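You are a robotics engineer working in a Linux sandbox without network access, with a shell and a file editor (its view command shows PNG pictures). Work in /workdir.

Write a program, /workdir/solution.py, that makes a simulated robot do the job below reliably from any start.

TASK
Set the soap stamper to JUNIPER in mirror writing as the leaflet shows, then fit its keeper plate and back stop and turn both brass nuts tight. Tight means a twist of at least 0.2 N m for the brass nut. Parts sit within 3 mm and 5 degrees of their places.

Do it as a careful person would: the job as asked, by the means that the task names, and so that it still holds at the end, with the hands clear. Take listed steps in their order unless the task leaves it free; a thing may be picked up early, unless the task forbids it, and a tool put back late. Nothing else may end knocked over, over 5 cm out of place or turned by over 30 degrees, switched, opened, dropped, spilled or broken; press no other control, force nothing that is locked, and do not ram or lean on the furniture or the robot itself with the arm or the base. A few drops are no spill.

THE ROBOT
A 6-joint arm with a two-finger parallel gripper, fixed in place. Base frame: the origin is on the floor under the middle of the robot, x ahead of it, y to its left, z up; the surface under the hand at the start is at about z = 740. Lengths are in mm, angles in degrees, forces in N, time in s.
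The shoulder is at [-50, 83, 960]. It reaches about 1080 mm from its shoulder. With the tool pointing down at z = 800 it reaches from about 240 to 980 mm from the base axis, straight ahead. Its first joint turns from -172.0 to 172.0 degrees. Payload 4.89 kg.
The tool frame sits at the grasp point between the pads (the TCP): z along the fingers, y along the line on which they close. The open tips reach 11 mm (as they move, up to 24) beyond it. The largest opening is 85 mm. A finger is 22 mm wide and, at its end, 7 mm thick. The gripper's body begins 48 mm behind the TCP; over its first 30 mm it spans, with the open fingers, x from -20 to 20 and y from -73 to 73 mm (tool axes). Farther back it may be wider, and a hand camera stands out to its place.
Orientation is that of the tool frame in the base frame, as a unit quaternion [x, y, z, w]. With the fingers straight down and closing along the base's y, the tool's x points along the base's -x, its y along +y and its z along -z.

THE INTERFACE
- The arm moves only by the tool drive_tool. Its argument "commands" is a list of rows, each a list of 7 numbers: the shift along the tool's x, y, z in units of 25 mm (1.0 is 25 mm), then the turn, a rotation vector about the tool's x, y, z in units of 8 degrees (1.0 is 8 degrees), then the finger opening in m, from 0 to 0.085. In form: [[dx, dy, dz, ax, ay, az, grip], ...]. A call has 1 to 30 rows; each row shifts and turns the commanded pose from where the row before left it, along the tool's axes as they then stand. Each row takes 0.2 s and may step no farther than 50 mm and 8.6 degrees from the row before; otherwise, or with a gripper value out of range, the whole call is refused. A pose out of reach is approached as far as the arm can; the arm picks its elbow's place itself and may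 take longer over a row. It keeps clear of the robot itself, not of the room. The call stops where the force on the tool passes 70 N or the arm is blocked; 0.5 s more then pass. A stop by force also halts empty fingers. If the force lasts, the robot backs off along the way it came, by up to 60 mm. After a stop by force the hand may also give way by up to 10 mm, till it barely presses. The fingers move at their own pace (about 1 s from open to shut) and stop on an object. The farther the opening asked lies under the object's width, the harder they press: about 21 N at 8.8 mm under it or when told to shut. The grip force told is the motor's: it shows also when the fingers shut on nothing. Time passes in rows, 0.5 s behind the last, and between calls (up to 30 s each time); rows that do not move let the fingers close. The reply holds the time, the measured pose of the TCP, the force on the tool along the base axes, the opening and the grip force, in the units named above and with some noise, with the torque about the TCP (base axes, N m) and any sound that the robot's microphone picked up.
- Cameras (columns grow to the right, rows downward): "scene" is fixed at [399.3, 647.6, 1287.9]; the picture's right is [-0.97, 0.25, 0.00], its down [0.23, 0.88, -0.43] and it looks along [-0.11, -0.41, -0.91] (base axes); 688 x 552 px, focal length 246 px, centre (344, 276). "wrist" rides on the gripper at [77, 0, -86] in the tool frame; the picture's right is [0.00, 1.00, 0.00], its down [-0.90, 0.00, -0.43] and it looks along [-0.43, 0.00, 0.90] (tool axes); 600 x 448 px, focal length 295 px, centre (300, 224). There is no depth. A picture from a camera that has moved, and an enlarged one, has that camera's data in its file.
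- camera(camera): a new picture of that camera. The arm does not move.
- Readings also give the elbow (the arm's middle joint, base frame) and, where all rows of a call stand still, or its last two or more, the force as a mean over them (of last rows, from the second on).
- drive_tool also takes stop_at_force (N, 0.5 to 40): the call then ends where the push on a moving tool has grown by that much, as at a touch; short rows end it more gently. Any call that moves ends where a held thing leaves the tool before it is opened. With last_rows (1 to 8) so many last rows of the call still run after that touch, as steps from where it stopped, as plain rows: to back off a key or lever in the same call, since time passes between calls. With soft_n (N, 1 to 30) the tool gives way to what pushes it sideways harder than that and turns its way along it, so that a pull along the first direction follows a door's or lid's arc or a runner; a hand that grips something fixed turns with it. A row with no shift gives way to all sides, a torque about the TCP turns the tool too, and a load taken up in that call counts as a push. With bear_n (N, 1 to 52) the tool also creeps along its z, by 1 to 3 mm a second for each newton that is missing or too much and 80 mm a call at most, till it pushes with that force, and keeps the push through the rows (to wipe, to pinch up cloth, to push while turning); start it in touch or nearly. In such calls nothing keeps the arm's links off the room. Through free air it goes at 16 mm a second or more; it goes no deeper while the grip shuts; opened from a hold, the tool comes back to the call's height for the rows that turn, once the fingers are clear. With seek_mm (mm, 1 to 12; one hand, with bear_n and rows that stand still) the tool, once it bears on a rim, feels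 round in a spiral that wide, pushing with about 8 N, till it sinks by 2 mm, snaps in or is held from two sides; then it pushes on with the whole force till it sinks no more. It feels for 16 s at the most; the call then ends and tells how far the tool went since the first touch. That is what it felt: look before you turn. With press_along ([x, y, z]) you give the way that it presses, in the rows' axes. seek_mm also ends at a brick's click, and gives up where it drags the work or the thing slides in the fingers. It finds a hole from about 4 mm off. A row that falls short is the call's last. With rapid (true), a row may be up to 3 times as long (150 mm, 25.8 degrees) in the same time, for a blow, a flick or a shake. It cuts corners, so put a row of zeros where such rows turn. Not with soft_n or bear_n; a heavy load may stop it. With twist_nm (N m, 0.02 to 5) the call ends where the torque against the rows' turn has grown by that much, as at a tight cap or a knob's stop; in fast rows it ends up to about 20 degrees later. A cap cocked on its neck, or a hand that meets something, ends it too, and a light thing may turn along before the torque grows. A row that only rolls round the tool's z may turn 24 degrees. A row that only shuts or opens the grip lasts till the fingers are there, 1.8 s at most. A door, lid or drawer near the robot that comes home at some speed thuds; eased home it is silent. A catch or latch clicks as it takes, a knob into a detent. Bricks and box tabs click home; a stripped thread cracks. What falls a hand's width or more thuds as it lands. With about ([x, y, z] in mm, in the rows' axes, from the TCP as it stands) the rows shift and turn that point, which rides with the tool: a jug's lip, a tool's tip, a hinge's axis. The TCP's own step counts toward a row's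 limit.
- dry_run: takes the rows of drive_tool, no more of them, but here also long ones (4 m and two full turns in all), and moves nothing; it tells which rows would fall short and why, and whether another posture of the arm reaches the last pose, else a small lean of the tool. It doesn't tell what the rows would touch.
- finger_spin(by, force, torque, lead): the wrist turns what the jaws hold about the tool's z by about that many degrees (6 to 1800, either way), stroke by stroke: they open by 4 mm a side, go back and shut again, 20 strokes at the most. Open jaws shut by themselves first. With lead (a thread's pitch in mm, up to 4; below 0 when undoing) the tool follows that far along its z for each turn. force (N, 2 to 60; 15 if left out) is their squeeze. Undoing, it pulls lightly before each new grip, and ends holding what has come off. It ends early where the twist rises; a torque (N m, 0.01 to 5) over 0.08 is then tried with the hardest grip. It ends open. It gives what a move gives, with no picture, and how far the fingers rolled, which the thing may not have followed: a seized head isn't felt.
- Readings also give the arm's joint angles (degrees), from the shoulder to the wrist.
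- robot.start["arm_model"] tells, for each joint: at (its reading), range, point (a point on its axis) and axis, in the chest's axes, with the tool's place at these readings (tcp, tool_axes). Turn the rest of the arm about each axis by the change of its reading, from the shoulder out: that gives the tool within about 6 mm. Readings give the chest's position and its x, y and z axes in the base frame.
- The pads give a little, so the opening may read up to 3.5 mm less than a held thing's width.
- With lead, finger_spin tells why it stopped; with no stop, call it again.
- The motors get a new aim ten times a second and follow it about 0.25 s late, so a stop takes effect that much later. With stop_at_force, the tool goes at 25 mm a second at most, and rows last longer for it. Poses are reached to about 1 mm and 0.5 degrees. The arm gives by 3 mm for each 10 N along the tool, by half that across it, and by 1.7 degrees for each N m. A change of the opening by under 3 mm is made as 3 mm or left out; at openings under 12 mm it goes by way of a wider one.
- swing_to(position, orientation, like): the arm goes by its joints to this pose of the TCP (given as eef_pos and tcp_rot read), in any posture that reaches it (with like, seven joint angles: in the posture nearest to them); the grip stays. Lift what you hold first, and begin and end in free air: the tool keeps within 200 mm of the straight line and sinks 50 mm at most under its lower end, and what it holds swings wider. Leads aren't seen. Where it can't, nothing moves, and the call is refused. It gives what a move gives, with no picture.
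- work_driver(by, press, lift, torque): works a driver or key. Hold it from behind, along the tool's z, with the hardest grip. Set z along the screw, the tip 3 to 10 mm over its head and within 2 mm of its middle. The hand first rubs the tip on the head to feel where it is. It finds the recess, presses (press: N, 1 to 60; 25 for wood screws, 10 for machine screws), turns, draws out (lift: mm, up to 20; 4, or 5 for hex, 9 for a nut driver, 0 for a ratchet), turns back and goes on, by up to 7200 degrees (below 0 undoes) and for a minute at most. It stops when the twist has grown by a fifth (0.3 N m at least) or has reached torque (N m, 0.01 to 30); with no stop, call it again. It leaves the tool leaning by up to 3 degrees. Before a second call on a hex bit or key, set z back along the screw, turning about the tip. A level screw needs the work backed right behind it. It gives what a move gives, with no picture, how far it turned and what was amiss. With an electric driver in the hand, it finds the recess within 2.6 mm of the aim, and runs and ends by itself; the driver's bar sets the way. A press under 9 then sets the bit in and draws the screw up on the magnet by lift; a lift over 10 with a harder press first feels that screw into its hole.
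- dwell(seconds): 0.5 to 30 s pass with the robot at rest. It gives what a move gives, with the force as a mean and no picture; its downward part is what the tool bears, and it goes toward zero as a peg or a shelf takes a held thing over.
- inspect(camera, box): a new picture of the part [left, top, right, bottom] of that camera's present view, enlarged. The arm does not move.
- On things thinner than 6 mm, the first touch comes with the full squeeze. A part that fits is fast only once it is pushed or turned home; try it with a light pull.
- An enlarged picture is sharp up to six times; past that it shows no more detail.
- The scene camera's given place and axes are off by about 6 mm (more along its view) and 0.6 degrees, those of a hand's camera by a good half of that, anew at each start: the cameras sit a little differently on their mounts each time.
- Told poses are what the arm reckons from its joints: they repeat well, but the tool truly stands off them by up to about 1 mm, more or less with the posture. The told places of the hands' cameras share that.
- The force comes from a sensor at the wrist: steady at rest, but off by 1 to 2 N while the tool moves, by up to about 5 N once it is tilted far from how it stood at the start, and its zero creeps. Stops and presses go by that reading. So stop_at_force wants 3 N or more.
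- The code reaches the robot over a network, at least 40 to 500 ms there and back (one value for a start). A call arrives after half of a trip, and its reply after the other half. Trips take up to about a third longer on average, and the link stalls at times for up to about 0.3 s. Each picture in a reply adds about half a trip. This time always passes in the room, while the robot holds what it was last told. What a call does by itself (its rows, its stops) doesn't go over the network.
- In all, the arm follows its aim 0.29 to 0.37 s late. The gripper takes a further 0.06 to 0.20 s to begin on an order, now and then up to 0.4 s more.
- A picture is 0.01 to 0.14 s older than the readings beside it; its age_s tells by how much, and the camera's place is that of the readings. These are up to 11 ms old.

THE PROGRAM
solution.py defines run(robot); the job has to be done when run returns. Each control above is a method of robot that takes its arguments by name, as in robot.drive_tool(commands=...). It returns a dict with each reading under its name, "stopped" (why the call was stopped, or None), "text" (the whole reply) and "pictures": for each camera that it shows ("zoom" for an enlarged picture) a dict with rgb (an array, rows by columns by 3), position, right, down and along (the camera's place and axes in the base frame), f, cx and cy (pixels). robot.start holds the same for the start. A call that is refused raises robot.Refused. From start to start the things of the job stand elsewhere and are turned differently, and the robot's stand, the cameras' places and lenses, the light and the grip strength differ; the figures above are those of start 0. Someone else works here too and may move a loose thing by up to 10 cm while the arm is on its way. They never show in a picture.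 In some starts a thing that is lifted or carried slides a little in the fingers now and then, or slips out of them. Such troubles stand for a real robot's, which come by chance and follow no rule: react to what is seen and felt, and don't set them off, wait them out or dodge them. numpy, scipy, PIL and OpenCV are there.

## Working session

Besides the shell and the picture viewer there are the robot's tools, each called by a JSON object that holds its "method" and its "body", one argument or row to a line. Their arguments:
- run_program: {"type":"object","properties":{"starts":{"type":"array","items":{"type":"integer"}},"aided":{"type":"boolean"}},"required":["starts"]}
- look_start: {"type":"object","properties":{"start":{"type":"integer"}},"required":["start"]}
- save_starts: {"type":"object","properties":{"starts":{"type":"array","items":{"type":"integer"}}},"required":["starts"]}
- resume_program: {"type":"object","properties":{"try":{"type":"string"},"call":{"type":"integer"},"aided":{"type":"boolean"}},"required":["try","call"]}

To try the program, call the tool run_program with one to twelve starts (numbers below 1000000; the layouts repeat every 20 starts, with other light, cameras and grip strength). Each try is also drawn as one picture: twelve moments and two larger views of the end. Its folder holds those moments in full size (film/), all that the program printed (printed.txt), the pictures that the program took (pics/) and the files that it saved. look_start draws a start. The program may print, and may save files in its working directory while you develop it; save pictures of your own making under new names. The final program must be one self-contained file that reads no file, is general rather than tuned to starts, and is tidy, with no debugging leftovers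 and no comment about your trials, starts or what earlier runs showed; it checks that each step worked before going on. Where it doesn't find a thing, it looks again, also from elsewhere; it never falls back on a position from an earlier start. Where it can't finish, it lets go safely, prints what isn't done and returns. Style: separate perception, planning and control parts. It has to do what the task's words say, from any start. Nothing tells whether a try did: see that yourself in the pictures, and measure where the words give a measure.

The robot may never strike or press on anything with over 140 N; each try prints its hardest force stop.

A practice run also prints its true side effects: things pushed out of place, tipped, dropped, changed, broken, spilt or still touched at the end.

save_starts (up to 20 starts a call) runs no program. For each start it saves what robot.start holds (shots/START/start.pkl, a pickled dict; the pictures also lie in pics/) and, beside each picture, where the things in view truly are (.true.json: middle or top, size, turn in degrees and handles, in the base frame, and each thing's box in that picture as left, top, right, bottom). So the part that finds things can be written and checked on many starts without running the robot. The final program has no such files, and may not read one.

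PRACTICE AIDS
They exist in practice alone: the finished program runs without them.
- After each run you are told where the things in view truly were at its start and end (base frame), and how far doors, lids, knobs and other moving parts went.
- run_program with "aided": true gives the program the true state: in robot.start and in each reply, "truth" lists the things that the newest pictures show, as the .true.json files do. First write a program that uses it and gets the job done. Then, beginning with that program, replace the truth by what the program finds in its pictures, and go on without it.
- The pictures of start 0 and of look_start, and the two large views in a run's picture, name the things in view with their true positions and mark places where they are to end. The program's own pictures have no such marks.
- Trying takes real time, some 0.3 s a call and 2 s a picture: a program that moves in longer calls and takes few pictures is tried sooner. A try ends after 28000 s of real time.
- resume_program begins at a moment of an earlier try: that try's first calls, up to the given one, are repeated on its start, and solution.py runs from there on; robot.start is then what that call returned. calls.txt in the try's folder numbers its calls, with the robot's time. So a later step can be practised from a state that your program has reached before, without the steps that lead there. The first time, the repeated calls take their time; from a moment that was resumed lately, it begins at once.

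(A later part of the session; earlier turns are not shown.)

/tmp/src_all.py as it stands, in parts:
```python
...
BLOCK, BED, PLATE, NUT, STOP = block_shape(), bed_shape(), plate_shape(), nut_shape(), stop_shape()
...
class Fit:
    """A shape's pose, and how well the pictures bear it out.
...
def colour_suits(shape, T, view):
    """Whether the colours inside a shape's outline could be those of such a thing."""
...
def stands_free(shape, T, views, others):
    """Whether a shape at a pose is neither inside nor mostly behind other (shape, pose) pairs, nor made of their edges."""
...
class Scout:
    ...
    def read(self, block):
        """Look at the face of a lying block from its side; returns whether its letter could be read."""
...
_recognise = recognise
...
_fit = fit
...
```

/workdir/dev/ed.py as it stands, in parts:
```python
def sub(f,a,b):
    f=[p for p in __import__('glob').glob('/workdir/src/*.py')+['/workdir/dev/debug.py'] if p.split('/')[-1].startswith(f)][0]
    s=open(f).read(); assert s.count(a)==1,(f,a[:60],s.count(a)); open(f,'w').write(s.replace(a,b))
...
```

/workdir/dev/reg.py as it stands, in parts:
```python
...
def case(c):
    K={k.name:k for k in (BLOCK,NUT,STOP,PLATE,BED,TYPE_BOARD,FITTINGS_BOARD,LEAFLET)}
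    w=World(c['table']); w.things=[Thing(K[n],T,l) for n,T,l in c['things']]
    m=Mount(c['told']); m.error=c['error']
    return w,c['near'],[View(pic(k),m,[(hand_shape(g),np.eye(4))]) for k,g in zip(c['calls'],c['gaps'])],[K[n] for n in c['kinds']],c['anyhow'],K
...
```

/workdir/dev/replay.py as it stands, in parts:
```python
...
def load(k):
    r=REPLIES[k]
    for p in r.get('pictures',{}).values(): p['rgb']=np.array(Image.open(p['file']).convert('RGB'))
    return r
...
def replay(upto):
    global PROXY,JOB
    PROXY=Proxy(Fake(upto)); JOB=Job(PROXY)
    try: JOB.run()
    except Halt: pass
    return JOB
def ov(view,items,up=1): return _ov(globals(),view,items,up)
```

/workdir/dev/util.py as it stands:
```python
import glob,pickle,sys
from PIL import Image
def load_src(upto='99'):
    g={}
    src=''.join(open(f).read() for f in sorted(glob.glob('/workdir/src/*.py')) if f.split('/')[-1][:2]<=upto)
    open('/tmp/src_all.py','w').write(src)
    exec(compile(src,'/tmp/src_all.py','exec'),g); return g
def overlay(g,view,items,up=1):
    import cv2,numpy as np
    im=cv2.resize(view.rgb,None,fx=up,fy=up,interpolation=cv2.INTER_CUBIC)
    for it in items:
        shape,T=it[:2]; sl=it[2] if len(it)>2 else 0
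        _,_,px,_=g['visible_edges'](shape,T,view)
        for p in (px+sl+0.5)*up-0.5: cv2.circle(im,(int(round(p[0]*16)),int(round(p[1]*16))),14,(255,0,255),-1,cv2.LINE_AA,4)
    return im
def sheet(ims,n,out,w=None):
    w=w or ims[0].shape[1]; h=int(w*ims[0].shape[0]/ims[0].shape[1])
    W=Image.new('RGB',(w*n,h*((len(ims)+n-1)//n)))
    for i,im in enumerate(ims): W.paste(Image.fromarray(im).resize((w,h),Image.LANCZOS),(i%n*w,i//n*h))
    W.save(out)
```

```bash
cd /workdir && dev/l.sh 025_start144 470 560; cat dev/replay.py; cat dev/l.sh
```

```text
[472] glance back stop [640.9 131.5 754.9] tilt 90 s0.86 ~back stop d=[ 0.91 -0.48 -2.11] tilt 91 dyaw -179.7 
[473] glance block [611.1 149.4 751.2] tilt 106 s0.62 ~back stop d=[-28.93 17.41 -5.8 ] tilt 91 dyaw -105.2 
[482] examine [641. 132. 755.] -> back stop [640.1 131.7 755.6] tilt 91 s0.88 ~back stop d=[ 0.08 -0.32 -1.39] tilt 91 dyaw -179.7
[486] examine [611. 149. 751.] -> None
[486] TAKE back stop [640.1 131.7 755.6] tilt 91 s0.88 ~back stop d=[ 0.08 -0.32 -1.39] tilt 91 dyaw -179.7 lean 24 w40.0 o47.0 cpu 89
[489] least back stop 0.90 0.83
[489] track back stop [639.9 131.5 755.4] tilt 91 s0.90 ~back stop d=[-0.14 -0.52 -1.56] tilt 91 dyaw -179.8 
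[494] SET [463. -1. 784.] lean 66
[499] feel3 stop=row 9F=[-2.6, -0.7, 0.8] gap=40.0
[502] lose back stop [462.2 24.1 784.6] tilt 90 s0.90 ~back stop d=[-0.85 -0.86 -0.36] tilt 90 dyaw 66.3
[502] look_over [462. 24. 740.] (180, 1)
[505] glance back stop [463. 24.5 784.6] tilt 90 s0.87 ~back stop d=[ 0.01 -0.45 -0.44] tilt 90 dyaw -48.4 
[510] examine [463. 25. 785.] -> None
[514] examine [463. 25. 785.] -> None
[514] look_over [462. 24. 740.] (110, 1)
[517] glance back stop [463.4 24.6 784.4] tilt 90 s0.87 ~back stop d=[ 0.43 -0.37 -0.58] tilt 90 dyaw -74.8 
[524] examine [463. 25. 784.] -> None
[528] examine [463. 25. 784.] -> None
[528] look_over [652. 161. 740.] (110, 1)
[531] glance back stop [463.7 24.7 784.4] tilt 90 s0.88 ~back stop d=[ 0.74 -0.28 -0.64] tilt 90 dyaw 176.9 
[533] glance block [696.4 49.5 754.9] tilt 90 s0.59 ~fittings d=[41.4 35.52 4.93] tilt 0 dyaw 5.7 
[541] examine [464. 25. 784.] -> None
[545] examine [464. 25. 784.] -> None
[549] examine [696. 50. 755.] -> None
[553] examine [696. 50. 755.] -> None
[553] look_over [462. 24. 740.] (180, 1)
[556] glance back stop [463.1 24.3 784.6] tilt 90 s0.87 ~back stop d=[ 0.05 -0.67 -0.44] tilt 90 dyaw -39.3 
[560] examine [463. 24. 785.] -> None
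"""exec this with RUN set; gives the source's names, and replay(upto) that runs the job on recorded replies."""
import sys,os,glob,pickle; sys.path.insert(0,'/workdir/dev')
from PIL import Image
from util import overlay as _ov, sheet
os.makedirs('/tmp/replay',exist_ok=True); os.chdir('/tmp/replay')
_src=open(f'/workdir/runs/{RUN}/solution.py').read() if globals().get('OLD') else ''.join(open(f).read() for f in sorted(glob.glob('/workdir/src/*.py'))+['/workdir/dev/debug.py'])
open('/tmp/src_all.py','w').write(_src); exec(compile(_src,'/tmp/src_all.py','exec'))
os.chdir('/workdir')
REPLIES=pickle.load(open(f'runs/{RUN}/replies.pkl','rb'))
_files=sorted(glob.glob(f'runs/{RUN}/pics/*.png'),key=lambda f:(int(os.path.basename(f).split('_')[0]),f))
for _r in REPLIES:
    for _n,_p in sorted(_r.get('pictures',{}).items()): _p['file']=_files.pop(0)
def load(k):
    r=REPLIES[k]
    for p in r.get('pictures',{}).values(): p['rgb']=np.array(Image.open(p['file']).convert('RGB'))
    return r
def pic(k): return next(iter(load(k)['pictures'].values()))
class Halt(BaseException): pass
class Fake:
    Refused=RuntimeError
    def __init__(s,upto): s.start=load(0); s.k=0; s.upto=upto
    def __getattr__(s,name):
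        def call(**kw):
            s.k+=1
            if s.k>s.upto or s.k>=len(REPLIES): raise Halt
            return load(s.k)
        return call
def replay(upto):
    global PROXY,JOB
    PROXY=Proxy(Fake(upto)); JOB=Job(PROXY)
    try: JOB.run()
    except Halt: pass
    return JOB
def ov(view,items,up=1): return _ov(globals(),view,items,up)
#!/bin/bash
# compact log view: l.sh RUN [from] [to]
awk -v a=${2:-0} -v b=${3:-99999} '{ if (match($0,/\[[0-9]+\]/)) n=substr($0,RSTART+1,RLENGTH-2)+0; if (n>=a && n<=b) print }' /workdir/runs/$1/log.txt | sed -e "s/drive_tool {'stop_at_force': \([0-9]*\)}/feel\1/" -e 's/: the force on the tool ch[a-z ]*//' -e 's/  */ /g' -e 's/ Tz=[-0-9.]* p=.*gap=/ gap=/' | grep -v 'feel[57] stop= ' | cut -c1-${W:-150}
```

```bash
cd /workdir && cat src/30_scene.py
```

```text
# =============================================================================
# Perception: finding and recognising things
# =============================================================================

def spun(bases, step, span=360):
    """Each base orientation at every heading."""
    return np.array([(turn(Z, a) @ base)[:3, :3] for base in bases for a in np.arange(0, span, step)])


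def all_turns(count, spins):
    """Orientations whose z axes cover the sphere evenly, each with several spins about that axis."""
    k = np.arange(count) + 0.5
    height, around = 1 - 2 * k / count, k * math.pi * (3 - math.sqrt(5))
    axes = np.c_[np.sqrt(1 - height ** 2)[:, None] * np.c_[np.cos(around), np.sin(around)], height]
    return np.array([(swing(Z, axis) @ turn(Z, a))[:3, :3] for axis in axes for a in np.arange(spins) * 180 / spins])


# The ways in which each kind of thing rests on a level surface.
RESTS = {
    BLOCK: [np.eye(4), turn(Y, 90), turn(X, 90), turn(X, 106)],
    NUT: [np.eye(4), turn(X, 90), turn(X, 180)],
    STOP: [np.eye(4), turn(X, 90), turn(Y, 90), turn(X, 180)],
    PLATE: [np.eye(4)],
}
RESTING_TURNS = {
    BLOCK: np.vstack([spun(RESTS[BLOCK][:1], 9, 180), spun(RESTS[BLOCK][1:], 9)]),
    NUT: np.vstack([spun(RESTS[NUT][::2], 360), spun(RESTS[NUT][1:2], 10)]),
    STOP: np.vstack([spun(RESTS[STOP][::3], 6, 180), spun(RESTS[STOP][1:3], 6)]),
    PLATE: spun(RESTS[PLATE], 4, 180),
}
ANY_TURNS = {BLOCK: all_turns(150, 12), NUT: all_turns(250, 1), STOP: all_turns(220, 15), PLATE: all_turns(220, 18)}
BODY_HEIGHTS = {BLOCK: (0, NECK_TOP), NUT: (COLLAR_TOP, NUT_TOP), STOP: (PEG_LENGTH, STOP_TOP), PLATE: (0, PLATE_THICKNESS)}
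CONFIRMED = 0.6         # the least score of a fit that is believed


def turned_over(kind, T):
    """The pose in which a thing's body takes up the same place as in pose T, but upside down."""
    return T @ turn(X, 180, Z * np.mean(BODY_HEIGHTS[kind]))


def chroma(image):
    """Redness and blueness of each pixel, which shade changes little."""
    logs = np.log(np.asarray(image, np.float32) + 8)
    return logs[..., 0] - logs[..., 1], logs[..., 2] - logs[..., 1]


class TableMap:
    """The table from above, pieced together from overview pictures, with colours relative to the mat's."""

    CELL = 4.0
    ORIGIN = np.array([150.0, -600.0])
    SIZE = (240, 400)

    def __init__(self, views, height):
        self.points = self.ORIGIN + self.CELL * np.stack(np.indices(self.SIZE), -1)
        self.red, self.blue, self.light, nearness = np.zeros((4, *self.SIZE), np.float32)
        places = np.dstack([self.points, np.full(self.SIZE, height)])
        for view in views:
            pixels = view.project(places)
            column, row = np.clip(np.round(pixels), 0, np.array(view.size) - 1).astype(int).transpose(2, 0, 1)
            seen = view.inside(pixels, 2) & ~view.silhouette(view.screens, 18)[row, column]
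            colours = view.sample(pixels)
            red, blue = chroma(colours)
            mat = seen & (blue - red > np.percentile((blue - red)[seen], 70))
            near = seen / np.linalg.norm(places - view.eye, axis=-1)
            better = near > nearness
            nearness[better] = near[better]
            self.red[better] = (red - np.median(red[mat]))[better]
            self.blue[better] = (blue - np.median(blue[mat]))[better]
            self.light[better] = (colours.mean(-1) / np.median(colours[mat]))[better]
        self.seen = nearness > 0
        self.green = self.seen & (self.red + self.blue < -0.13) & (self.red < 0.16)
        self.wood = self.seen & (self.red > 0.23) & (self.blue < -0.2)
        self.mat = self.seen & (self.blue - self.red > -0.2) & ~self.green
        labels, _ = ndimage.label(ndimage.binary_opening(self.mat, iterations=2))
        largest = np.argwhere(labels == 1 + np.bincount(labels.ravel(), minlength=2)[1:].argmax())
        self.outline = cv2.convexHull((self.ORIGIN + self.CELL * largest).astype(np.float32))
        hull = np.zeros(self.SIZE, np.uint8)
        cv2.fillConvexPoly(hull, cv2.convexHull(largest[:, ::-1].astype(np.int32)), 1)
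        self.inland = ndimage.distance_transform_edt(hull) * self.CELL      # distance from the mat's border
        self.bare = ndimage.distance_transform_edt(~ndimage.binary_opening(~self.mat)) * self.CELL      # from all that is on it

    def at(self, field, places):
        cells = np.round((np.asarray(places)[..., :2] - self.ORIGIN) / self.CELL).astype(int)
        return field[np.clip(cells[..., 0], 0, self.SIZE[0] - 1), np.clip(cells[..., 1], 0, self.SIZE[1] - 1)]

    def peaks(self, mask, size, count):
        """The places on the mat round which a mask is densest."""
        density = ndimage.gaussian_filter((mask & (self.inland > 10)).astype(float), size / self.CELL)
        for _ in range(count):
            cell = np.unravel_index(density.argmax(), self.SIZE)
            if density[cell] < 0.02:
                return
            density[np.linalg.norm(self.points - self.points[cell], axis=-1) < 2.2 * size] = 0
            yield self.points[cell]

    def leaflet_feet(self):
        """Likely middles and headings of the leaflet's lower edge: paper behind a line, mat before it."""
        paper = self.seen & ~self.mat & ~self.wood & (self.light > 0.6)
        offsets = self.CELL * (np.stack(np.indices((115, 115)), -1) - 57)
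        found = []
        for angle in range(-45, 46, 3):
            behind, along = np.moveaxis(offsets @ turn(Z, angle)[:2, :2], -1, 0)
            band = (np.abs(along) < LEAFLET_WIDTH / 2) & (np.abs(behind) < 20)
            merit = np.minimum(*(cv2.filter2D(mask.astype(np.float32), -1, (band & side).astype(np.float32))
                                 for mask, side in ((paper, behind > 0), (self.mat, behind < 0))))
            cell = np.unravel_index(merit.argmax(), self.SIZE)
            found.append((merit[cell], self.points[cell], angle))
        return [(place, angle) for _, place, angle in sorted(found, key=lambda item: -item[0])[:4]]


class World:
    """What is known to stand on the table."""

    def __init__(self, table):
        self.table = self.told_table = table
        self.things = []
        self.map = None

    def all(self, kind):
        return [thing for thing in self.things if thing.kind is kind]

    def one(self, kind):
        return next(iter(self.all(kind)), None)

    @property
    def bed(self):
        return self.one(BED)

    def on_bed(self, thing):
        """A thing's pose in the bed's frame."""
        return inverse(self.bed.pose) @ thing.pose

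    def sits(self, thing, seat):
        return seat.holds(self.on_bed(thing), thing.letter)

    def seated(self, seat):
        return next((thing for thing in self.things if thing.seat is seat), None)

    def add(self, thing):
        self.things.append(thing)
        return thing

    def forget(self, thing):
        if thing in self.things:
            self.things.remove(thing)

    def items(self, but=(), near=None, within=200):
        """(shape, pose) pairs of the things, optionally only of those near a point."""
        return [(thing.kind, thing.pose) for thing in self.things if thing not in but and
                (near is None or np.linalg.norm(thing.middle - near) < within + thing.kind.radius)]

    def floor(self, place, but=()):
        """The height of the surface on which a small thing would rest at a place."""
        heights = self.table + np.arange(0, 36, 0.5)
        column = np.c_[np.tile(place[:2], (len(heights), 1)), heights]
        filled = np.zeros(len(heights), bool)
        for thing in self.things:
            if thing.kind in (BED, TYPE_BOARD, FITTINGS_BOARD, PLATE) and thing not in but:
                filled |= thing.kind.distance(apply(inverse(thing.pose), column)) < 0.3
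        return heights[filled].max() if filled.any() else self.table


def best_views(views, point, radius, count):
    """The views that show most of a point's surroundings, clear of the hand; of those the nearest."""
    ring = np.c_[circle(point[0], point[1], radius, 12), np.full(12, point[2])]

    def merit(view):
        shown = view.inside(view.project(ring), 4)
        for shape, T in view.screens:
            shown &= ~shape.hides(apply(inverse(T), view.eye), apply(inverse(T), ring))
        return shown.mean() - np.linalg.norm(view.eye - point) / 500
    return sorted(views, key=merit, reverse=True)[:count]


def find_level(shape, places, floor, views):
    """The best fit of a large, level thing near any of some places."""
    fits = []
    for place in places:
        near = np.r_[place[:2], floor + shape.middle[2]]
        shown = best_views(views, near, shape.radius, 2)
        for view in shown:
            starts = search(shape, spun([np.eye(4)], 4), near, floor, [view], 60, keep=3)
            fits += [fit(shape, T, shown, (7, 4, 2, 1), RESTING, slide=2.5) for T in starts]
    return max(fits, key=lambda found: found.evidence, default=None)


def find_leaflet(table_map, height, views):
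    fits = []
    for place, angle in table_map.leaflet_feet():
        T = shift(*place, height + 1) @ turn(Z, angle - 90) @ turn(X, LEAFLET_SLOPE)
        shown = sorted(views, key=lambda view: abs(view.eye[1] - place[1]))[:2]
        fits += [fit(LEAFLET, T @ shift(x=slip), shown, (14, 8, 4), (30, 30, 1, 1, 1, 10), slide=3) for slip in (-20, 0, 20)]
    return max(fits, key=lambda found: found.evidence)


def find_fixtures(world, views):
    """Enter the leaflet, the bed, the keeper plate and the two boards in the world, as far as they show."""
    table_map = world.map = TableMap(views, world.table + 5)
    leaflet = find_leaflet(table_map, world.table, views)
    beyond = np.zeros(table_map.SIZE, bool)
    if leaflet.score > 0.25:
        world.add(Thing(LEAFLET, leaflet.pose))
        local = (table_map.points - leaflet.pose[:2, 3]) @ unit(leaflet.pose[:2, :2].T).T
        beyond = (local[..., 1] > 0) & (np.abs(local[..., 0]) < LEAFLET_WIDTH / 2 + local[..., 1])
    other = table_map.seen & ~table_map.mat & ~table_map.wood
    places = [*table_map.peaks(table_map.green & ~beyond, 45, 2), *table_map.peaks(other & ~beyond, 45, 2)]
    bed = find_level(BED, places, world.table, views)
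    if bed and bed.score > 0.5:
        world.add(Thing(BED, bed.pose))
    reds = list(table_map.peaks((table_map.red > 0.45) & (table_map.blue > -0.7) & ~beyond, 30, 2))
    plates = [find_level(PLATE, reds, world.table + height, views) for height in (RACK_TOP, 0)]
    plate = max(filter(None, plates), key=lambda found: found.evidence, default=None)
    if plate and plate.score > 0.4:
        world.add(Thing(PLATE, plate.pose))
    boards = []
    grid = np.array(list(itertools.product(range(-110, 111, 10), range(-60, 61, 10), [0])))
    for place in table_map.peaks(table_map.wood & ~beyond, 60, 4):
        board = find_level(TYPE_BOARD, [place], world.table, views)
        if (board.score > 0.4 and table_map.at(table_map.mat, apply(board.pose, grid)).mean() < 0.3 and
                all(np.linalg.norm(board.middle - known.middle) > 130 for known in boards + world.all(BED))):
            boards.append(board)

    def rack_merit(T):
        """How likely a board is to be the one with the racks, lying this way round."""
        shown, rails = best_views(views, T[:3, 3], 120, 1), apply(T, (0, -40, RACK_TOP))
        plain, racked = (Fit(shape, T, shown, world.items()).evidence for shape in (TYPE_BOARD, FITTINGS_BOARD))
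        return racked - plain + sum(100 for thing in world.all(PLATE) if np.linalg.norm(thing.middle - rails) < 30)
    ways = [(board, board.pose @ turn(Z, a)) for board in boards for a in (0, 180)]
    chosen, T = max(ways, key=lambda way: rack_merit(way[1]), default=(None, None))
    for board in boards:
        world.add(Thing(FITTINGS_BOARD, T) if board is chosen else Thing(TYPE_BOARD, board.pose))


def unexplained_spots(world, view):
    """Pixels of a view round which there are edges that no known thing accounts for, the clearest first."""
    rows, columns = np.indices(view.rgb.shape[:2])
    ground = view.on_plane(np.dstack([columns, rows]), world.table + 10)
    scale = view.scale_at(ground[len(ground) // 3, ground.shape[1] // 2])
    known = np.zeros(rows.shape, np.uint8)
    small = []
    for thing in world.things:
        if thing.kind in (BLOCK, NUT, STOP, LEAFLET):
            small.append((thing.kind, thing.pose))
        else:
            for pixel in visible_edges(thing.kind, thing.pose, view)[2]:
                cv2.circle(known, tuple(np.round(pixel).astype(int).tolist()), int(2.5 + 2.5 * scale), 1, -1)
    known = (known > 0) | view.silhouette(small, 2 + 4 * scale) | view.silhouette(view.screens, 8)
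    edges = (gradients(view.smooth)[0] > 0.06) & ~known & (world.map.at(world.map.inland, ground) > 8)
    density = cv2.GaussianBlur(edges.astype(np.float32), (0, 0), 8 * scale) * scale
    summits = (density == cv2.dilate(density, np.ones((int(12 * scale) | 1,) * 2, np.uint8))) & (density > 0.07)
    spots = np.argwhere(summits)
    return [spot[::-1].astype(float) for spot in spots[np.argsort(-density[summits])]]


def colour_suits(shape, T, view):
    """Whether the colours inside a shape's outline could be those of such a thing."""
    inside = view.silhouette([(shape, T)], -1) & ~view.silhouette(view.screens, 2)
    around = view.silhouette([(shape, T)], 8 * view.scale_at(T[:3, 3])) & ~inside
    if inside.sum() < 20:
        return True
    red, blue = chroma(view.smooth[inside])
    light = view.smooth[inside].mean(1)
    contrast = light / np.median(view.smooth[around].mean(1))
    if shape is BLOCK:      # grey and dark; the more the light tints it, the darker it must be
        return np.percentile(contrast, 30) + max(0, abs(np.median(red - blue)) - 0.3) < 1.15
    if shape is NUT:
        return np.percentile(-blue, 85) > 0.6 or np.median(light) > 225
    if shape is STOP:
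        return np.percentile(contrast, 70) - 2 * max(0, np.percentile(np.hypot(red, blue), 60) - 0.25) > 0.85
    return np.median(red) > 0.25


def stands_free(shape, T, views, others):
    """Whether a shape at a pose is neither inside nor mostly behind other (shape, pose) pairs, nor made of their edges."""
    points = apply(T, shape.points[~shape.outline_only])        # without thin pegs, which may be in their holes
    if any(np.mean(other.distance(apply(inverse(place), points)) < -2) > 0.04 for other, place in others):
        return False
    hits = shown = whole = 0
    for view in views:
        _, _, pixels, normals = visible_edges(shape, T, view, others)
        scale, own = view.scale_at(T[:3, 3]), np.ones(len(pixels), bool)
        for other, place in others:
            _, _, known, across = visible_edges(other, place, view)
            apart = pixels[:, None] - known
            own &= ~((np.linalg.norm(apart, axis=2) < other.spacing * scale) & (np.abs(normals @ across.T) > 0.97) &
                     (np.abs((apart * across).sum(2)) < 0.8 * scale)).any(1)
        if own.sum() > 5:
            hits += edge_hits(view, pixels[own], normals[own], T[:3, 3]).sum()
        shown, whole = shown + len(pixels), whole + len(visible_edges(shape, T, view)[0])
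    return hits > 0.27 * whole and (len(views) == 1 or hits > 0.42 * shown)


def rested(world, found, views, screens=(), but=()):
    """The fit made exact on the assumption that the thing rests level, if it is near that and fits as well."""
    kind, T = (BLOCK if found.shape in LETTERED.values() else found.shape), found.pose
    up = T[2, :3]
    ups = [(rest @ turn(Z, a))[2, :3] for rest in RESTS[kind] for a in (0, 180)]
    if kind is NUT:
        ups = [Z, -Z, unit(up * (1, 1, 0))]
    nearest = max(ups, key=lambda other: other @ up)
    level = swing(T[:3, :3] @ nearest, Z, found.middle) @ T
    floor = world.floor(found.middle, but)
    if kind is STOP and nearest[2] > 0.9 and abs(kind.lowest(level) + PEG_LENGTH - world.table - RACK_TOP) < 1.2:
        floor = world.table + RACK_TOP - PEG_LENGTH
    if angle_between(nearest, up) > 7 or abs(floor - kind.lowest(level)) > 3:
        return found
    exact = fit(found.shape, lifted(level, floor - kind.lowest(level)), views, (1.5, 0.7), RESTING, screens=screens)
    return exact if exact.score > found.score - 0.04 else found


def locate(world, kind, near, views, radius=14, but=(), anyhow=False):
    """The best fit of a small thing near a point. With `anyhow` it need not rest level; that takes two views."""
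    screens = [item for item in world.items(but, near, 60) if item[0] is not LEAFLET]
    standing = [(shape, T) for shape, T in screens if shape in (BLOCK, NUT, STOP)]
    turns = np.vstack([RESTING_TURNS[kind], ANY_TURNS[kind]]) if anyhow else RESTING_TURNS[kind]
    size = kind.radius / 20
    fits = []
    for T in search(kind, turns, near, world.floor(near, but), views, radius, standing, keep=8 if anyhow else 5):
        middle = apply(T, kind.middle)
        if len(views) > 1:
            found = fit(kind, T, views, (2.5 * size, 1.5 * size, 0.7), screens=screens)
            fits.append(rested(world, found, views, screens, but))
            continue
        floors = {world.floor(middle + 5 * way, but) for way in (X, -X, Y, -Y)}
        if kind is STOP and T[2, 2] > 0.9:      # its pegs may hang in the holder
            floors |= {floor - PEG_LENGTH for floor in floors if floor > world.table + BOARD_TOP + PEG_LENGTH}
        for floor in floors:
            moved = views[0].on_plane(views[0].project(middle), middle[2] + floor - kind.lowest(T))
            fits.append(fit(kind, pose(moved - middle) @ T, views, (2.5 * size, 1.5 * size, 0.7), RESTING, screens=screens))
    if len(views) > 1 and fits and kind is not PLATE:
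        T = max(fits, key=lambda found: found.evidence).pose
        found = fit(kind, turned_over(kind, T), views, (2.5 * size, 1.5 * size, 0.7), screens=screens)
        fits.append(rested(world, found, views, screens, but))

    def merit(found):
        lettered = kind is BLOCK and found.score > 0.5 and any(read_letter(found.pose, view) for view in views)
        return found.evidence * found.score ** 2 * (1.5 if lettered else 1.15 if found.pose[2, 2] > 0.99 else 1)
    return next((found for found in sorted(fits, key=merit, reverse=True) if kind.lowest(found.pose) > world.table - 4 and
                 colour_suits(kind, found.pose, views[0]) and stands_free(kind, found.pose, views, screens)), None)


GLYPHS = {letter: glyph(letter, 4)[2:-2, 2:-2].astype(np.float32) for letter in STROKES}


def read_letter(T, view):
    """The letter on a block's face and the block's pose with that letter upright; None where it isn't clear."""
    if angle_between(T[:3, 2], view.eye - T[:3, 3]) > 65:
        return None
    y, x = (np.indices((84, 68)) + 0.5) / 4
    face = view.sample(view.project(apply(T, np.dstack([x - 8.5, y - 10.5, np.full(x.shape, BLOCK_TOP)]))))
    face = np.ascontiguousarray(face.min(2))
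    core = face[12:-12, 12:-12]
    face = np.clip(face, np.percentile(core, 35), np.percentile(core, 90))
    matches = [(cv2.matchTemplate(face[::way, ::way].copy(), shape, cv2.TM_CCOEFF_NORMED).max(), letter, way)
               for letter, shape in GLYPHS.items() for way in ((1,) if letter in SAME_UPSIDE_DOWN else (1, -1))]
    (best, letter, way), (second, _, _) = sorted(matches, reverse=True)[:2]
    if best < 0.6 or best - second < 0.04:
        return None
    return letter, T @ turn(Z, 0 if way > 0 else 180)


def upside_down(T, views, screens):
    """Whether the views show a back stop's pegs on the other side of its body than pose T has them."""
    evidence = 0.0
    for view in views:
        seen = fit(STOP, T, [view], (2, 1, 0.7), (1, 1, 1, 1, 1, 1), screens=screens).pose
        for way, place in ((-1, seen), (1, turned_over(STOP, seen))):
            index, _, pixels, normals = visible_edges(STOP, place, view, screens)
            pegs = STOP.outline_only[index]
            if pegs.sum() > 1:
                evidence += way * (edge_hits(view, pixels[pegs], normals[pegs], place[:3, 3]) - 0.3).sum()
    return evidence > 1


def recognise(world, near, views, kinds, anyhow=False):
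    """The thing of one of some kinds that the views show near a point, with its letter if that shows; or None."""
    fits = [locate(world, kind, near, views, min(0.75 * kind.radius, 45), anyhow=anyhow) for kind in kinds]
    fits = [found for found in fits if found and found.score > 0.5]
    if not fits:
        return None
    best = max(fits, key=lambda found: found.evidence * found.score ** 2)
    thing = Thing(best.shape, best.pose)
    thing.score = best.score
    if thing.kind is PLATE and thing.tilt > 90:
        thing.pose = turned_over(PLATE, thing.pose)
    if thing.kind is STOP and upside_down(thing.pose, views, world.items(world.all(LEAFLET), near, 60)):
        thing.pose = turned_over(STOP, thing.pose)
    if thing.kind is BLOCK:
        reading = next(filter(None, (read_letter(best.pose, view) for view in views)), None)
        if reading and (thing.tilt < 45 or all(other.letter != reading[0] for other in world.things)):
            thing.letter, thing.pose = reading
    return thing


def red_patch(world, view):
    """Where the largest red patch of a view lies, the leaflet aside; None if there is none."""
    red, blue = chroma(view.smooth)
    hidden = view.silhouette([*view.screens, *((thing.kind, thing.pose) for thing in world.all(LEAFLET))], 6)
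    labels, _ = ndimage.label(widened((red > 0.7) & (blue > -0.7) & ~hidden, 2))
    sizes = np.bincount(labels.ravel(), minlength=2)[1:]
    if sizes.max() < 500:
        return None
    return view.on_plane(np.argwhere(labels == 1 + sizes.argmax()).mean(0)[::-1], world.table + 15)
```

```bash
cd /workdir && cat src/20_vision.py; cat dev/reg.py; cat dev/p.py
```

```text
# =============================================================================
# Perception: pictures and model fitting
# =============================================================================

def camera_pose(picture):
    axes = np.column_stack([picture[key] for key in ("right", "down", "along")])
    u, _, vt = np.linalg.svd(axes)
    return pose(picture["position"], u @ vt)


def widened(mask, pixels):
    """A mask grown by so many pixels; below zero it shrinks."""
    disc = cv2.getStructuringElement(cv2.MORPH_ELLIPSE, (2 * round(abs(pixels)) + 1,) * 2)
    return (cv2.dilate if pixels >= 0 else cv2.erode)(mask.astype(np.uint8), disc) > 0


def gradients(image):
    """Strength, relative to the brightness around, and direction (radians) of a colour image's edges."""
    gx, gy = (cv2.Sobel(image, cv2.CV_32F, *order, scale=1 / 8) for order in ((1, 0), (0, 1)))
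    xx, yy, xy = (gx * gx).sum(2), (gy * gy).sum(2), (gx * gy).sum(2)
    return np.sqrt(xx + yy) / (cv2.blur(image.mean(2), (7, 7)) + 25), 0.5 * np.arctan2(2 * xy, xx - yy)


class Mount:
    """Where the wrist camera sits on the tool: as told, and the error of that."""

    def __init__(self, told):
        self.told = told
        self.error = np.eye(4)

    @property
    def true(self):
        return self.told @ self.error


class Camera:
    """A pinhole camera on the tool."""

    def __init__(self, tool, mount, f, centre, size):
        self.tool, self.mount, self.f, self.centre, self.size = tool, mount, f, np.array(centre, float), size

    @property
    def pose(self):
        return self.tool @ self.mount.true

    @property
    def eye(self):
        return self.pose[:3, 3]

    def project(self, points):
        local = apply(inverse(self.pose), points)
        return self.centre + self.f * local[..., :2] / np.maximum(local[..., 2:], 1.0)

    def scale_at(self, point):
        """Pixels per mm at a point."""
        return self.f / max(apply(inverse(self.pose), point)[2], 1.0)

    def on_plane(self, pixels, height):
        """Where the rays through pixels meet a level plane."""
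        flat = (np.asarray(pixels, float) - self.centre) / self.f
        rays = np.concatenate([flat, np.ones_like(flat[..., :1])], -1) @ self.pose[:3, :3].T
        return self.eye + rays * (height - self.eye[2]) / np.minimum(rays[..., 2:], -1e-3)

    def inside(self, pixels, margin=0):
        return ((pixels >= margin) & (pixels <= np.array(self.size) - 1 - margin)).all(-1)


class View(Camera):
    """A picture of the wrist camera."""

    def __init__(self, picture, mount, screens=()):
        self.rgb = np.asarray(picture["rgb"], np.uint8)
        super().__init__(camera_pose(picture) @ inverse(mount.told), mount, picture["f"],
                         (picture["cx"] - 0.5, picture["cy"] - 0.5), self.rgb.shape[1::-1])
        self.smooth = cv2.GaussianBlur(self.rgb.astype(np.float32), (0, 0), 0.8)
        self.screens = [(shape, self.tool @ T) for shape, T in screens]     # the hand's own parts

    def sample(self, pixels):
        flat = np.asarray(pixels, np.float32).reshape(len(pixels), -1, 2)
        values = cv2.remap(self.smooth, flat, None, cv2.INTER_LINEAR, borderMode=cv2.BORDER_REPLICATE)
        return values.reshape(*np.shape(pixels)[:-1], 3)

    def silhouette(self, items, grow=0):
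        """The pixels that (shape, pose) pairs cover, widened by `grow` pixels."""
        mask = np.zeros(self.rgb.shape[:2], np.uint8)
        for shape, T in items:
            for _, _, corners in shape.solids:
                pixels = np.clip(self.project(apply(T, corners)), -20000, 20000)
                cv2.fillConvexPoly(mask, cv2.convexHull(np.round(pixels).astype(np.int32)), 1)
        return widened(mask, grow)


def facing_edges(shape, eye):
    """Which edge points an eye sees (shape's frame), and which lie on an outline."""
    sight = eye - shape.points
    a, b = (sight * shape.normal_a).sum(-1) > 0, (sight * shape.normal_b).sum(-1) > 0
    return np.where(shape.outline_only, a != b, a | b) & ~shape.hides(eye, shape.points), a != b


def visible_edges(shape, T, view, screens=()):
    """Indices, places, pixels and picture normals of the edge points that a view shows."""
    index = np.flatnonzero(facing_edges(shape, apply(inverse(T), view.eye))[0])
    points = apply(T, shape.points[index])
    pixels = view.project(points)
    step = view.project(points + 0.1 * shape.tangents[index] @ T[:3, :3].T) - pixels
    keep = view.inside(pixels, 4) & (np.linalg.norm(step, axis=1) > 0.02 * view.scale_at(T[:3, 3]))
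    for other, place in (*view.screens, *screens):
        back = inverse(place)
        keep &= ~other.hides(apply(back, view.eye), apply(back, points))
    return index[keep], points[keep], pixels[keep], unit(step[keep])[:, ::-1] * (1, -1)


def find_edges(view, pixels, normals, reach):
    """Offset along each normal to the likeliest edge within `reach` pixels, and its strength (0 to 1)."""
    half = int(math.ceil(reach)) + 2
    across = np.arange(-half, half + 1.0)
    sideways = normals[:, None, None, ::-1] * (1, -1) * np.array([-1.5, 0, 1.5])[:, None]
    colours = view.sample(pixels[:, None, None] + normals[:, None, None] * across[:, None, None] + sideways).mean(2)
    slope = np.linalg.norm(colours[:, 2:] - colours[:, :-2], axis=2) / 2
    slope /= colours.mean((1, 2))[:, None] + 25
    left, middle, right = slope[:, :-2], slope[:, 1:-1], slope[:, 2:]
    strength = np.clip((middle - 0.012) / 0.06, 0, 1)
    merit = (strength + 0.5 * middle) * np.exp(-0.7 * (across[2:-2] / reach) ** 2)
    merit *= (middle >= left) & (middle > right)
    best = merit.argmax(1)
    rows = np.arange(len(pixels))
    left, middle, right = left[rows, best], middle[rows, best], right[rows, best]
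    offset = across[2:-2][best] + np.clip(0.5 * (right - left) / (2 * middle - left - right + 1e-9), -0.5, 0.5)
    return offset, strength[rows, best] * (merit[rows, best] > 0)


def edge_hits(view, pixels, normals, near):
    """How well (0 to 1) a view shows an edge at each pixel; `near` is a point of the thing."""
    tolerance = max(1.0, 0.4 * view.scale_at(near))
    offset, strength = find_edges(view, pixels, normals, 2 * tolerance)
    return np.sqrt(strength) * np.exp(-0.5 * (offset / tolerance) ** 2)


class Fit:
    """A shape's pose, and how well the pictures bear it out.

    `score` is the share of the visible edges that are found where they should
    be; `evidence` also grows with the number of them. `least` is the lower of the
    shares of the lengthwise edges and of the rest: a fit that has slid along a
    long thing keeps much of its score, but not of that.
    """

    def __init__(self, shape, T, views, screens=(), slides=None):
        self.shape, self.pose = shape, T
        self.slides = np.zeros((len(views), 2)) if slides is None else slides
        hits, lengthwise = np.zeros(0), np.zeros(0, bool)
        for view, slide in zip(views, self.slides):
            index, _, pixels, normals = visible_edges(shape, T, view, screens)
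            if len(pixels) >= 6:
                hits = np.r_[hits, edge_hits(view, pixels + slide, normals, T[:3, 3])]
                lengthwise = np.r_[lengthwise, np.abs(shape.tangents[index, 0]) > 0.9]
        self.score = hits.sum() / max(len(hits), 20)
        self.evidence = (hits - 0.35).sum()
        self.least = min((hits[group].sum() + 4 * self.score) / (group.sum() + 4) for group in (lengthwise, ~lengthwise))

    @property
    def middle(self):
        return apply(self.pose, self.shape.middle)


FREE = (30, 30, 30, 30, 30, 30)
RESTING = (30, 30, 0.3, 0.2, 0.2, 30)


def fit(shape, T, views, reach=(3.0, 1.5, 0.7), spread=FREE, frame=np.eye(3), screens=(), slide=0.5, mount=None):
    """Align a shape's edges with those in the views, starting from pose T.

    `reach` lists the search distances of successive passes. `spread` says how
    far the pose may stray from T along and about the axes of `frame`. Each view
    may slide by about `slide`, which absorbs the arm's own error. With `mount`,
    the camera's mounting error is solved for as well.
    """
    start, middle = T, shape.middle
    size = 12 + 2 * len(views)
    slides = np.zeros((len(views), 2))
    scales = [view.scale_at(apply(T, middle)) for view in views]
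    stiffness = np.r_[np.array(spread[:3], float), np.radians(spread[3:]),
                      np.array([4, 4, 4, 0.01, 0.01, 0.01]) * (1 if mount else 1e-6),
                      np.repeat(scales, 2) * (slide if len(views) > 1 else 1e-6)] ** -2.0
    for distance in np.repeat(reach, 2):
        centre = apply(T, middle)
        rows, errors, weights, widths = [], [], [], []
        for k, view in enumerate(views):
            _, points, pixels, normals = visible_edges(shape, T, view, screens)
            if len(points) < 6:
                continue
            window = max(2.0, distance * scales[k])
            offset, strength = find_edges(view, pixels + slides[k], normals, window)
            local = apply(inverse(view.pose), points)
            pull = np.c_[normals, -(normals * local[:, :2]).sum(1) / local[:, 2]] * view.f / local[:, 2:]
            world = pull @ view.pose[:3, :3].T
            J = np.zeros((len(points), size))
            J[:, :3], J[:, 3:6] = world @ frame, np.cross(points - centre, world) @ frame
            J[:, 6:9], J[:, 9:12] = -pull, -np.cross(local, pull)
            J[:, 12 + 2 * k:14 + 2 * k] = normals
            rows.append(J)
            errors.append(offset)
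            weights.append(strength * min(1.0, 150 / len(points)))
            widths.append(np.full(len(points), 0.35 * window))
        if not rows:
            break
        J, errors, weights, widths = (np.concatenate(part) for part in (rows, errors, weights, widths))
        error = mount.error if mount else np.eye(4)
        strayed = np.r_[(centre - apply(start, middle)) @ frame, rotvec_of(T[:3, :3] @ start[:3, :3].T) @ frame,
                        error[:3, 3], rotvec_of(error), slides.ravel()]
        step = np.zeros(size)
        for loosen in (2.0, 1.4, 1.0, 1.0):
            w = weights / (1 + ((errors - J @ step) / (loosen * widths)) ** 2) ** 2 / (2 * widths) ** 2
            step = np.linalg.solve(J.T @ (w[:, None] * J) + np.diag(stiffness), J.T @ (w * errors) - stiffness * strayed)
        R = rotation(frame @ step[3:6])
        T = pose(centre + frame @ step[:3] - R @ centre, R) @ T
        slides += step[12:].reshape(-1, 2)
        if mount:
            mount.error = mount.error @ pose(step[6:9], rotation(step[9:12]))
    return Fit(shape, T, views, screens, slides)


def match_turns(shape, turns, middles, view, radius, screens=()):
    """Slide the shape's edges over a view, for each of many orientations.

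    Returns for each orientation the best merit and the pixel of the shape's middle there.
    """
    near = middles.mean(0)
    cell = max(shape.radius / 20, 1.2 / view.scale_at(near))
    step = cell * view.scale_at(near)
    play = int(math.ceil(radius / cell))
    half = play + int(1.6 * shape.radius / cell) + 4
    origin = view.project(near) - half * step
    warp = np.c_[np.eye(2) * step, origin]

    def coarse(image, **border):
        return cv2.warpAffine(image, warp, (2 * half + 1,) * 2, flags=cv2.INTER_LINEAR | cv2.WARP_INVERSE_MAP, **border)

    slope, direction = gradients(coarse(cv2.GaussianBlur(view.smooth, (0, 0), 0.35 * step), borderMode=cv2.BORDER_REPLICATE))
    square = np.ones((3, 3), np.uint8)
    strength = np.sqrt(np.clip((slope - 0.02) / 0.12, 0, 1)) * slope / (cv2.dilate(slope, square) + 1e-6)
    clear = coarse((~view.silhouette([*view.screens, *screens], 2)).astype(np.float32)) > 0.5
    maps = []
    for k in range(8):
        response = (strength * np.cos(direction - k * math.pi / 8) ** 6).astype(np.float32)
        maps.append(np.where(clear, 0.5 * (response + cv2.dilate(response, square)) - 0.3, 0))
    windows = np.lib.stride_tricks.sliding_window_view(np.array(maps), (2 * play + 1,) * 2, axis=(1, 2))

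    merits, pixels = [], []
    for first in range(0, len(turns), 100):
        R, middle = turns[first:first + 100], middles[first:first + 100, None]
        seen, outline = facing_edges(shape, (view.eye - middle) @ R + shape.middle)
        points = (shape.points - shape.middle) @ R.transpose(0, 2, 1) + middle
        places = view.project(points)
        along = view.project(points + shape.tangents @ R.transpose(0, 2, 1)) - places
        bins = np.round(np.arctan2(along[..., 0], -along[..., 1]) * 8 / math.pi).astype(int) % 8
        cells = np.clip(np.round((places - origin) / step).astype(int) - play, 0, windows.shape[1] - 1)
        weights = np.linalg.norm(along, axis=-1) * np.where(outline, 1.0, 0.7) / view.scale_at(near)
        for i, keep in enumerate(seen):
            total = np.tensordot(weights[i, keep], windows[bins[i, keep], cells[i, keep, 1], cells[i, keep, 0]], 1)
            row, column = np.unravel_index(total.argmax(), total.shape)
            merits.append(total[row, column])
            pixels.append(view.project(middle[i, 0]) + (np.array([column, row]) - play) * step)
    return np.array(merits), np.array(pixels)


def triangulate(views, pixels):
    """The points nearest to the rays through each view's pixels, and by how much the rays miss them."""
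    rays = [unit(view.on_plane(px, view.eye[2] - 100) - view.eye) for view, px in zip(views, pixels)]
    across = [np.eye(3) - ray[:, :, None] * ray[:, None] for ray in rays]
    points = np.linalg.solve(sum(across), sum(A @ view.eye for A, view in zip(across, views))[..., None])[..., 0]
    return points, sum(np.linalg.norm(A @ (points - view.eye)[..., None], axis=(1, 2)) for A, view in zip(across, views))


def search(shape, turns, near, floor, views, radius, screens=(), keep=5):
    """The likeliest poses of a shape near a point, given candidate orientations.

    With one view the shape is taken to rest at height `floor`; two give its height.
    """
    drops = -((shape.corners - shape.middle) @ turns[:, 2].T).min(0)
    middles = np.c_[np.tile(near[:2], (len(turns), 1)), floor + drops]
    merits, pixels = zip(*(match_turns(shape, turns, middles, view, radius, screens) for view in views))
    if len(views) == 1:
        merits = merits[0]
        middles = np.array([views[0].on_plane(px, z) for px, z in zip(pixels[0], middles[:, 2])])
    else:
        middles, miss = triangulate(views, pixels)
        merits = sum(merits) / (1 + (miss / (0.2 * shape.radius)) ** 2)
    found = []
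    for i in np.argsort(-merits)[:20 * keep]:
        T = pose(middles[i] - turns[i] @ shape.middle, turns[i])
        if all(difference(shape, T, other) > 0.25 * shape.radius for other in found):
            found.append(T)
    return found[:keep]


def difference(shape, A, B):
    """How far a shape's corners lie apart in two poses, allowing for its symmetry."""
    if shape is NUT:
        axis = np.array([(0, 0, -8.0), (0, 0, 26.0)])
        return np.linalg.norm(apply(A, axis) - apply(B, axis), axis=1).max()
    twins = (0,) if shape is BED or shape is FITTINGS_BOARD else (0, 180)
    return min(np.linalg.norm(apply(A, shape.corners) - apply(B @ turn(Z, a), shape.corners), axis=1).max() for a in twins)


"""reg.py RUN.. : re-run recorded recognise() cases with the present source; prints those that changed (ALL=1: all)."""
import sys,os,time
runs=sys.argv[1:]
def case(c):
    K={k.name:k for k in (BLOCK,NUT,STOP,PLATE,BED,TYPE_BOARD,FITTINGS_BOARD,LEAFLET)}
    w=World(c['table']); w.things=[Thing(K[n],T,l) for n,T,l in c['things']]
    m=Mount(c['told']); m.error=c['error']
    return w,c['near'],[View(pic(k),m,[(hand_shape(g),np.eye(4))]) for k,g in zip(c['calls'],c['gaps'])],[K[n] for n in c['kinds']],c['anyhow'],K
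for RUN in runs:
    exec(open('/workdir/dev/replay.py').read())
    n=0
    for c in pickle.load(open(f'runs/{RUN}/cases.pkl','rb')):
        if os.environ.get('CALL') and int(os.environ['CALL']) not in c['calls']: continue
        *args,K=case(c); t=_recognise(*args); TRUTH=dict(enumerate(c['truth'])); n+=1
        o=c['result']
        if o: x=Thing(K[o[0]],o[1],o[2]); x.score=o[3]; o=x
        if os.environ.get('ALL') or bool(o)!=bool(t) or (o and (o.kind is not t.kind or o.letter!=t.letter or difference(o.kind,o.pose,t.pose)>2)):
            _print(RUN[4:],c['calls'],'OLD',(describe(o) or '-')[:62],'\n      NEW',describe(t))
        if os.environ.get('CALL'): sheet([ov(v,[(t.shape,t.pose)] if t else []) for v in args[2]],2,'/tmp/a.png',600)
    _print(RUN,n,'cases')
import sys
RUN=sys.argv[1]
exec(open('/workdir/dev/replay.py').read())
ims=[]
for k in map(int,sys.argv[3:]):
    while not REPLIES[k].get('pictures'): k-=1
    im=pic(k)['rgb'].copy(); cv2.putText(im,str(k),(5,25),0,0.8,(255,0,255),2); ims.append(im)
n=int(sys.argv[2]); sheet(ims,n,'/tmp/a.png',min(600,1400//n))
```

```bash
cd /workdir && cat > /tmp/c.py <<'E'
RUN='025_start144'
exec(open('/workdir/dev/replay.py').read())
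exec(open('/workdir/dev/reg.py').read().split('for RUN in runs')[0].split('runs=sys.argv[1:]')[1])
C=pickle.load(open(f'runs/{RUN}/cases.pkl','rb'))
g=[c for c in C if 505 in c['calls']][0]
T=g['result'][1]
ims=[]
for c in C:
    if c['calls'][-1] in (505,510,524,541):
        w,near,views,kinds,anyhow,K=case(c)
        t=_recognise(w,near,views,kinds,anyhow)
        f=_fit(STOP,T,views,(3,1.5,0.7))
        _print(c['calls'],c['result'] and c['result'][3], t and t.score,'from glance',f.score,f.evidence,[Fit(STOP,f.pose,[v]).score for v in views], colour_suits(STOP,f.pose,views[0]), stands_free(STOP,f.pose,views,[]))
        ims+= [ov(v,[(STOP,f.pose)]) for v in views]
sheet(ims,4,'/tmp/a.png',350)
E
python3 /tmp/c.py
```

```text
[505] 0.8719878493326079 0.8719878493326079 from glance 0.9063990249689406 87.35464692012367 [np.float64(0.9063990249689406)] True True
[508, 510] None None from glance 0.7076059254988439 133.02940428556994 [np.float64(0.5485040677263179), np.float64(0.65955764262546)] False True
[522, 524] None None from glance 0.7083067812414608 133.64842940306482 [np.float64(0.6279770132985002), np.float64(0.6981075740449727)] False True
[539, 541] None None from glance 0.7125581191726948 134.87162033224251 [np.float64(0.6124845906535056), np.float64(0.7021579328812209)] False True
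```

View /tmp/a.png

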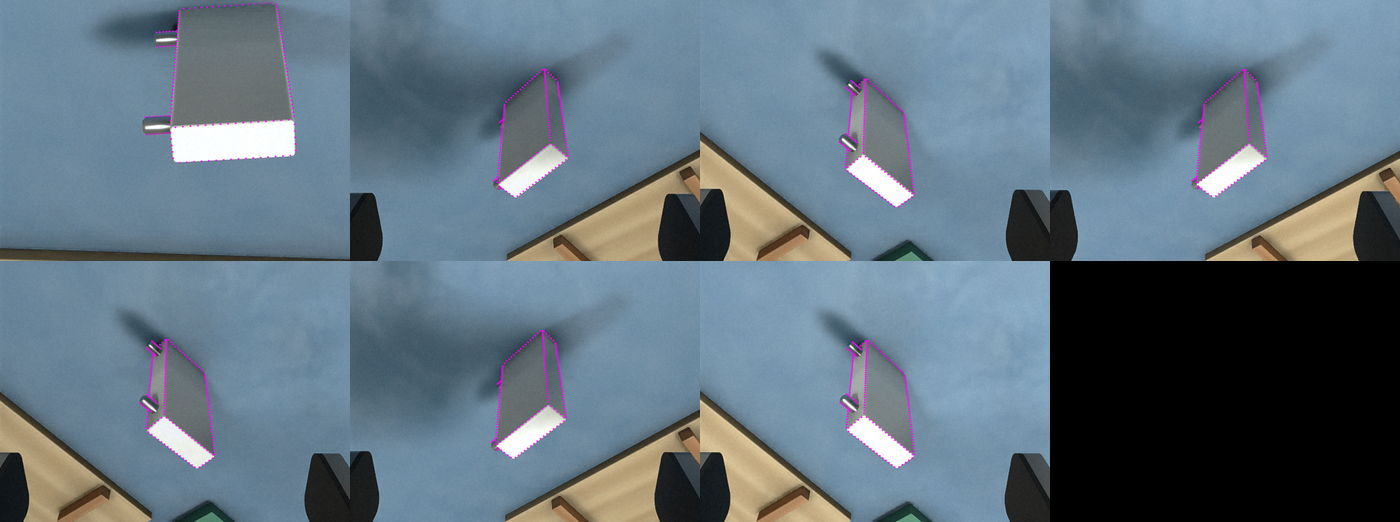

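```bash
cd /workdir && cat dev/ed.py && python3 - <<'E'
exec(open('dev/ed.py').read())
sub('30',"""    if shape is STOP:
        return np.percentile(contrast, 70) - 2""","""    if shape is STOP:       # bright on top, which is little of it where it stands on end
        return np.percentile(contrast, 90 if abs(T[2, 0]) > 0.7 else 70) - 2""")
E
(time python3 dev/reg.py 025_start144 2>&1 | tail -30) 2>&1 | cut -c1-170 & (python3 dev/reg.py 024_start146 2>&1 | tail -30 | cut -c1-170); wait
```

```text
def sub(f,a,b):
    f=[p for p in __import__('glob').glob('/workdir/src/*.py')+['/workdir/dev/debug.py'] if p.split('/')[-1].startswith(f)][0]
    s=open(f).read(); assert s.count(a)==1,(f,a[:60],s.count(a)); open(f,'w').write(s.replace(a,b))
def cut(f,a,b,new):
    """replace from the start of a up to (not including) b"""
    f=[p for p in __import__('glob').glob('/workdir/src/*.py')+['/workdir/dev/debug.py'] if p.split('/')[-1].startswith(f)][0]
    s=open(f).read(); assert s.count(a)==1,(f,a[:60],s.count(a)); i=s.index(a); j=len(s) if b is None else s.index(b,i+len(a)); open(f,'w').write(s[:i]+new+s[j:])
Still running in the background as job /tmp/bash_jobs.1000/1f2315f7bf04 (pid 8521).
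```

```bash
cd /workdir; ls /tmp/bash_jobs.1000/1f2315f7bf04; cat /tmp/bash_jobs.1000/1f2315f7bf04/stdout /tmp/bash_jobs.1000/1f2315f7bf04/stderr; ps aux | grep reg.py | head; grep -n "bright on top" src/30_scene.py
```

```text
pid
stderr
stdout
waiter
def sub(f,a,b):
    f=[p for p in __import__('glob').glob('/workdir/src/*.py')+['/workdir/dev/debug.py'] if p.split('/')[-1].startswith(f)][0]
    s=open(f).read(); assert s.count(a)==1,(f,a[:60],s.count(a)); open(f,'w').write(s.replace(a,b))
def cut(f,a,b,new):
    """replace from the start of a up to (not including) b"""
    f=[p for p in __import__('glob').glob('/workdir/src/*.py')+['/workdir/dev/debug.py'] if p.split('/')[-1].startswith(f)][0]
    s=open(f).read(); assert s.count(a)==1,(f,a[:60],s.count(a)); i=s.index(a); j=len(s) if b is None else s.index(b,i+len(a)); open(f,'w').write(s[:i]+new+s[j:])
      NEW back stop [463.1  24.2 784.3] tilt 90 s0.69 ~back stop d=[ 0.15  0.15 -0.72] tilt 90 dyaw -86.4
start146 [873, 875] OLD - 
      NEW back stop [463.1  24.2 784.3] tilt 90 s0.70 ~back stop d=[ 0.08  0.19 -0.69] tilt 90 dyaw -72.9
start146 [899, 901] OLD - 
      NEW back stop [463.2  24.1 784.3] tilt 90 s0.70 ~back stop d=[ 0.17  0.08 -0.69] tilt 90 dyaw -63.6
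start146 [928, 930] OLD - 
      NEW back stop [463.1  24.  784.3] tilt 90 s0.72 ~back stop d=[ 0.11  0.02 -0.68] tilt 90 dyaw -80.4
start146 [956, 958] OLD - 
      NEW back stop [463.1  24.2 784.3] tilt 90 s0.71 ~back stop d=[ 0.1   0.16 -0.73] tilt 90 dyaw 83.9
start146 [992, 994] OLD - 
      NEW back stop [463.1  24.  784.3] tilt 90 s0.70 ~back stop d=[ 0.12  0.02 -0.7 ] tilt 90 dyaw 99.2
start146 [1018, 1020] OLD - 
      NEW back stop [463.2  24.2 784.3] tilt 90 s0.69 ~back stop d=[ 0.2   0.2  -0.69] tilt 90 dyaw -94.5
start146 [1043, 1045] OLD - 
      NEW back stop [463.1  24.1 784.3] tilt 90 s0.71 ~back stop d=[ 0.13  0.07 -0.68] tilt 90 dyaw -76.2
start146 [1071, 1073] OLD - 
      NEW back stop [463.2  24.1 784.3] tilt 90 s0.70 ~back stop d=[ 0.22  0.06 -0.71] tilt 90 dyaw -85.5
start146 [1115, 1117] OLD - 
      NEW back stop [463.   24.1 784.5] tilt 90 s0.70 ~back stop d=[-0.05  0.11 -0.53] tilt 90 dyaw -61.3
start146 [1131, 1133] OLD - 
      NEW back stop [463.1  24.2 784.4] tilt 90 s0.69 ~back stop d=[ 0.13  0.23 -0.65] tilt 90 dyaw -81.6
start146 [1175, 1177] OLD - 
      NEW back stop [463.2  24.  784.5] tilt 90 s0.71 ~back stop d=[ 0.18  0.03 -0.51] tilt 90 dyaw -62.5
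start146 [1202, 1204] OLD - 
      NEW back stop [463.2  24.2 784.3] tilt 90 s0.70 ~back stop d=[ 0.23  0.23 -0.69] tilt 90 dyaw 75.8
start146 [1290] OLD - 
      NEW back stop [464.2  24.1 784.4] tilt 90 s0.80 ~back stop d=[ 1.15  0.06 -0.62] tilt 90 dyaw -85.4
start146 [1291] OLD block [473.  -11.5 753.1] tilt 0 s0.53 ~back stop d=[ 10.04 -3 
      NEW back stop [463.9  24.1 784.4] tilt 90 s0.78 ~back stop d=[ 0.92  0.07 -0.6 ] tilt 90 dyaw -136.8
024_start146 436 cases
agent     8559  0.0  0.0   4320  2608 ?        S    22:01   0:00 grep reg.py
269:    if shape is STOP:       # bright on top, which is little of it where it stands on end
```

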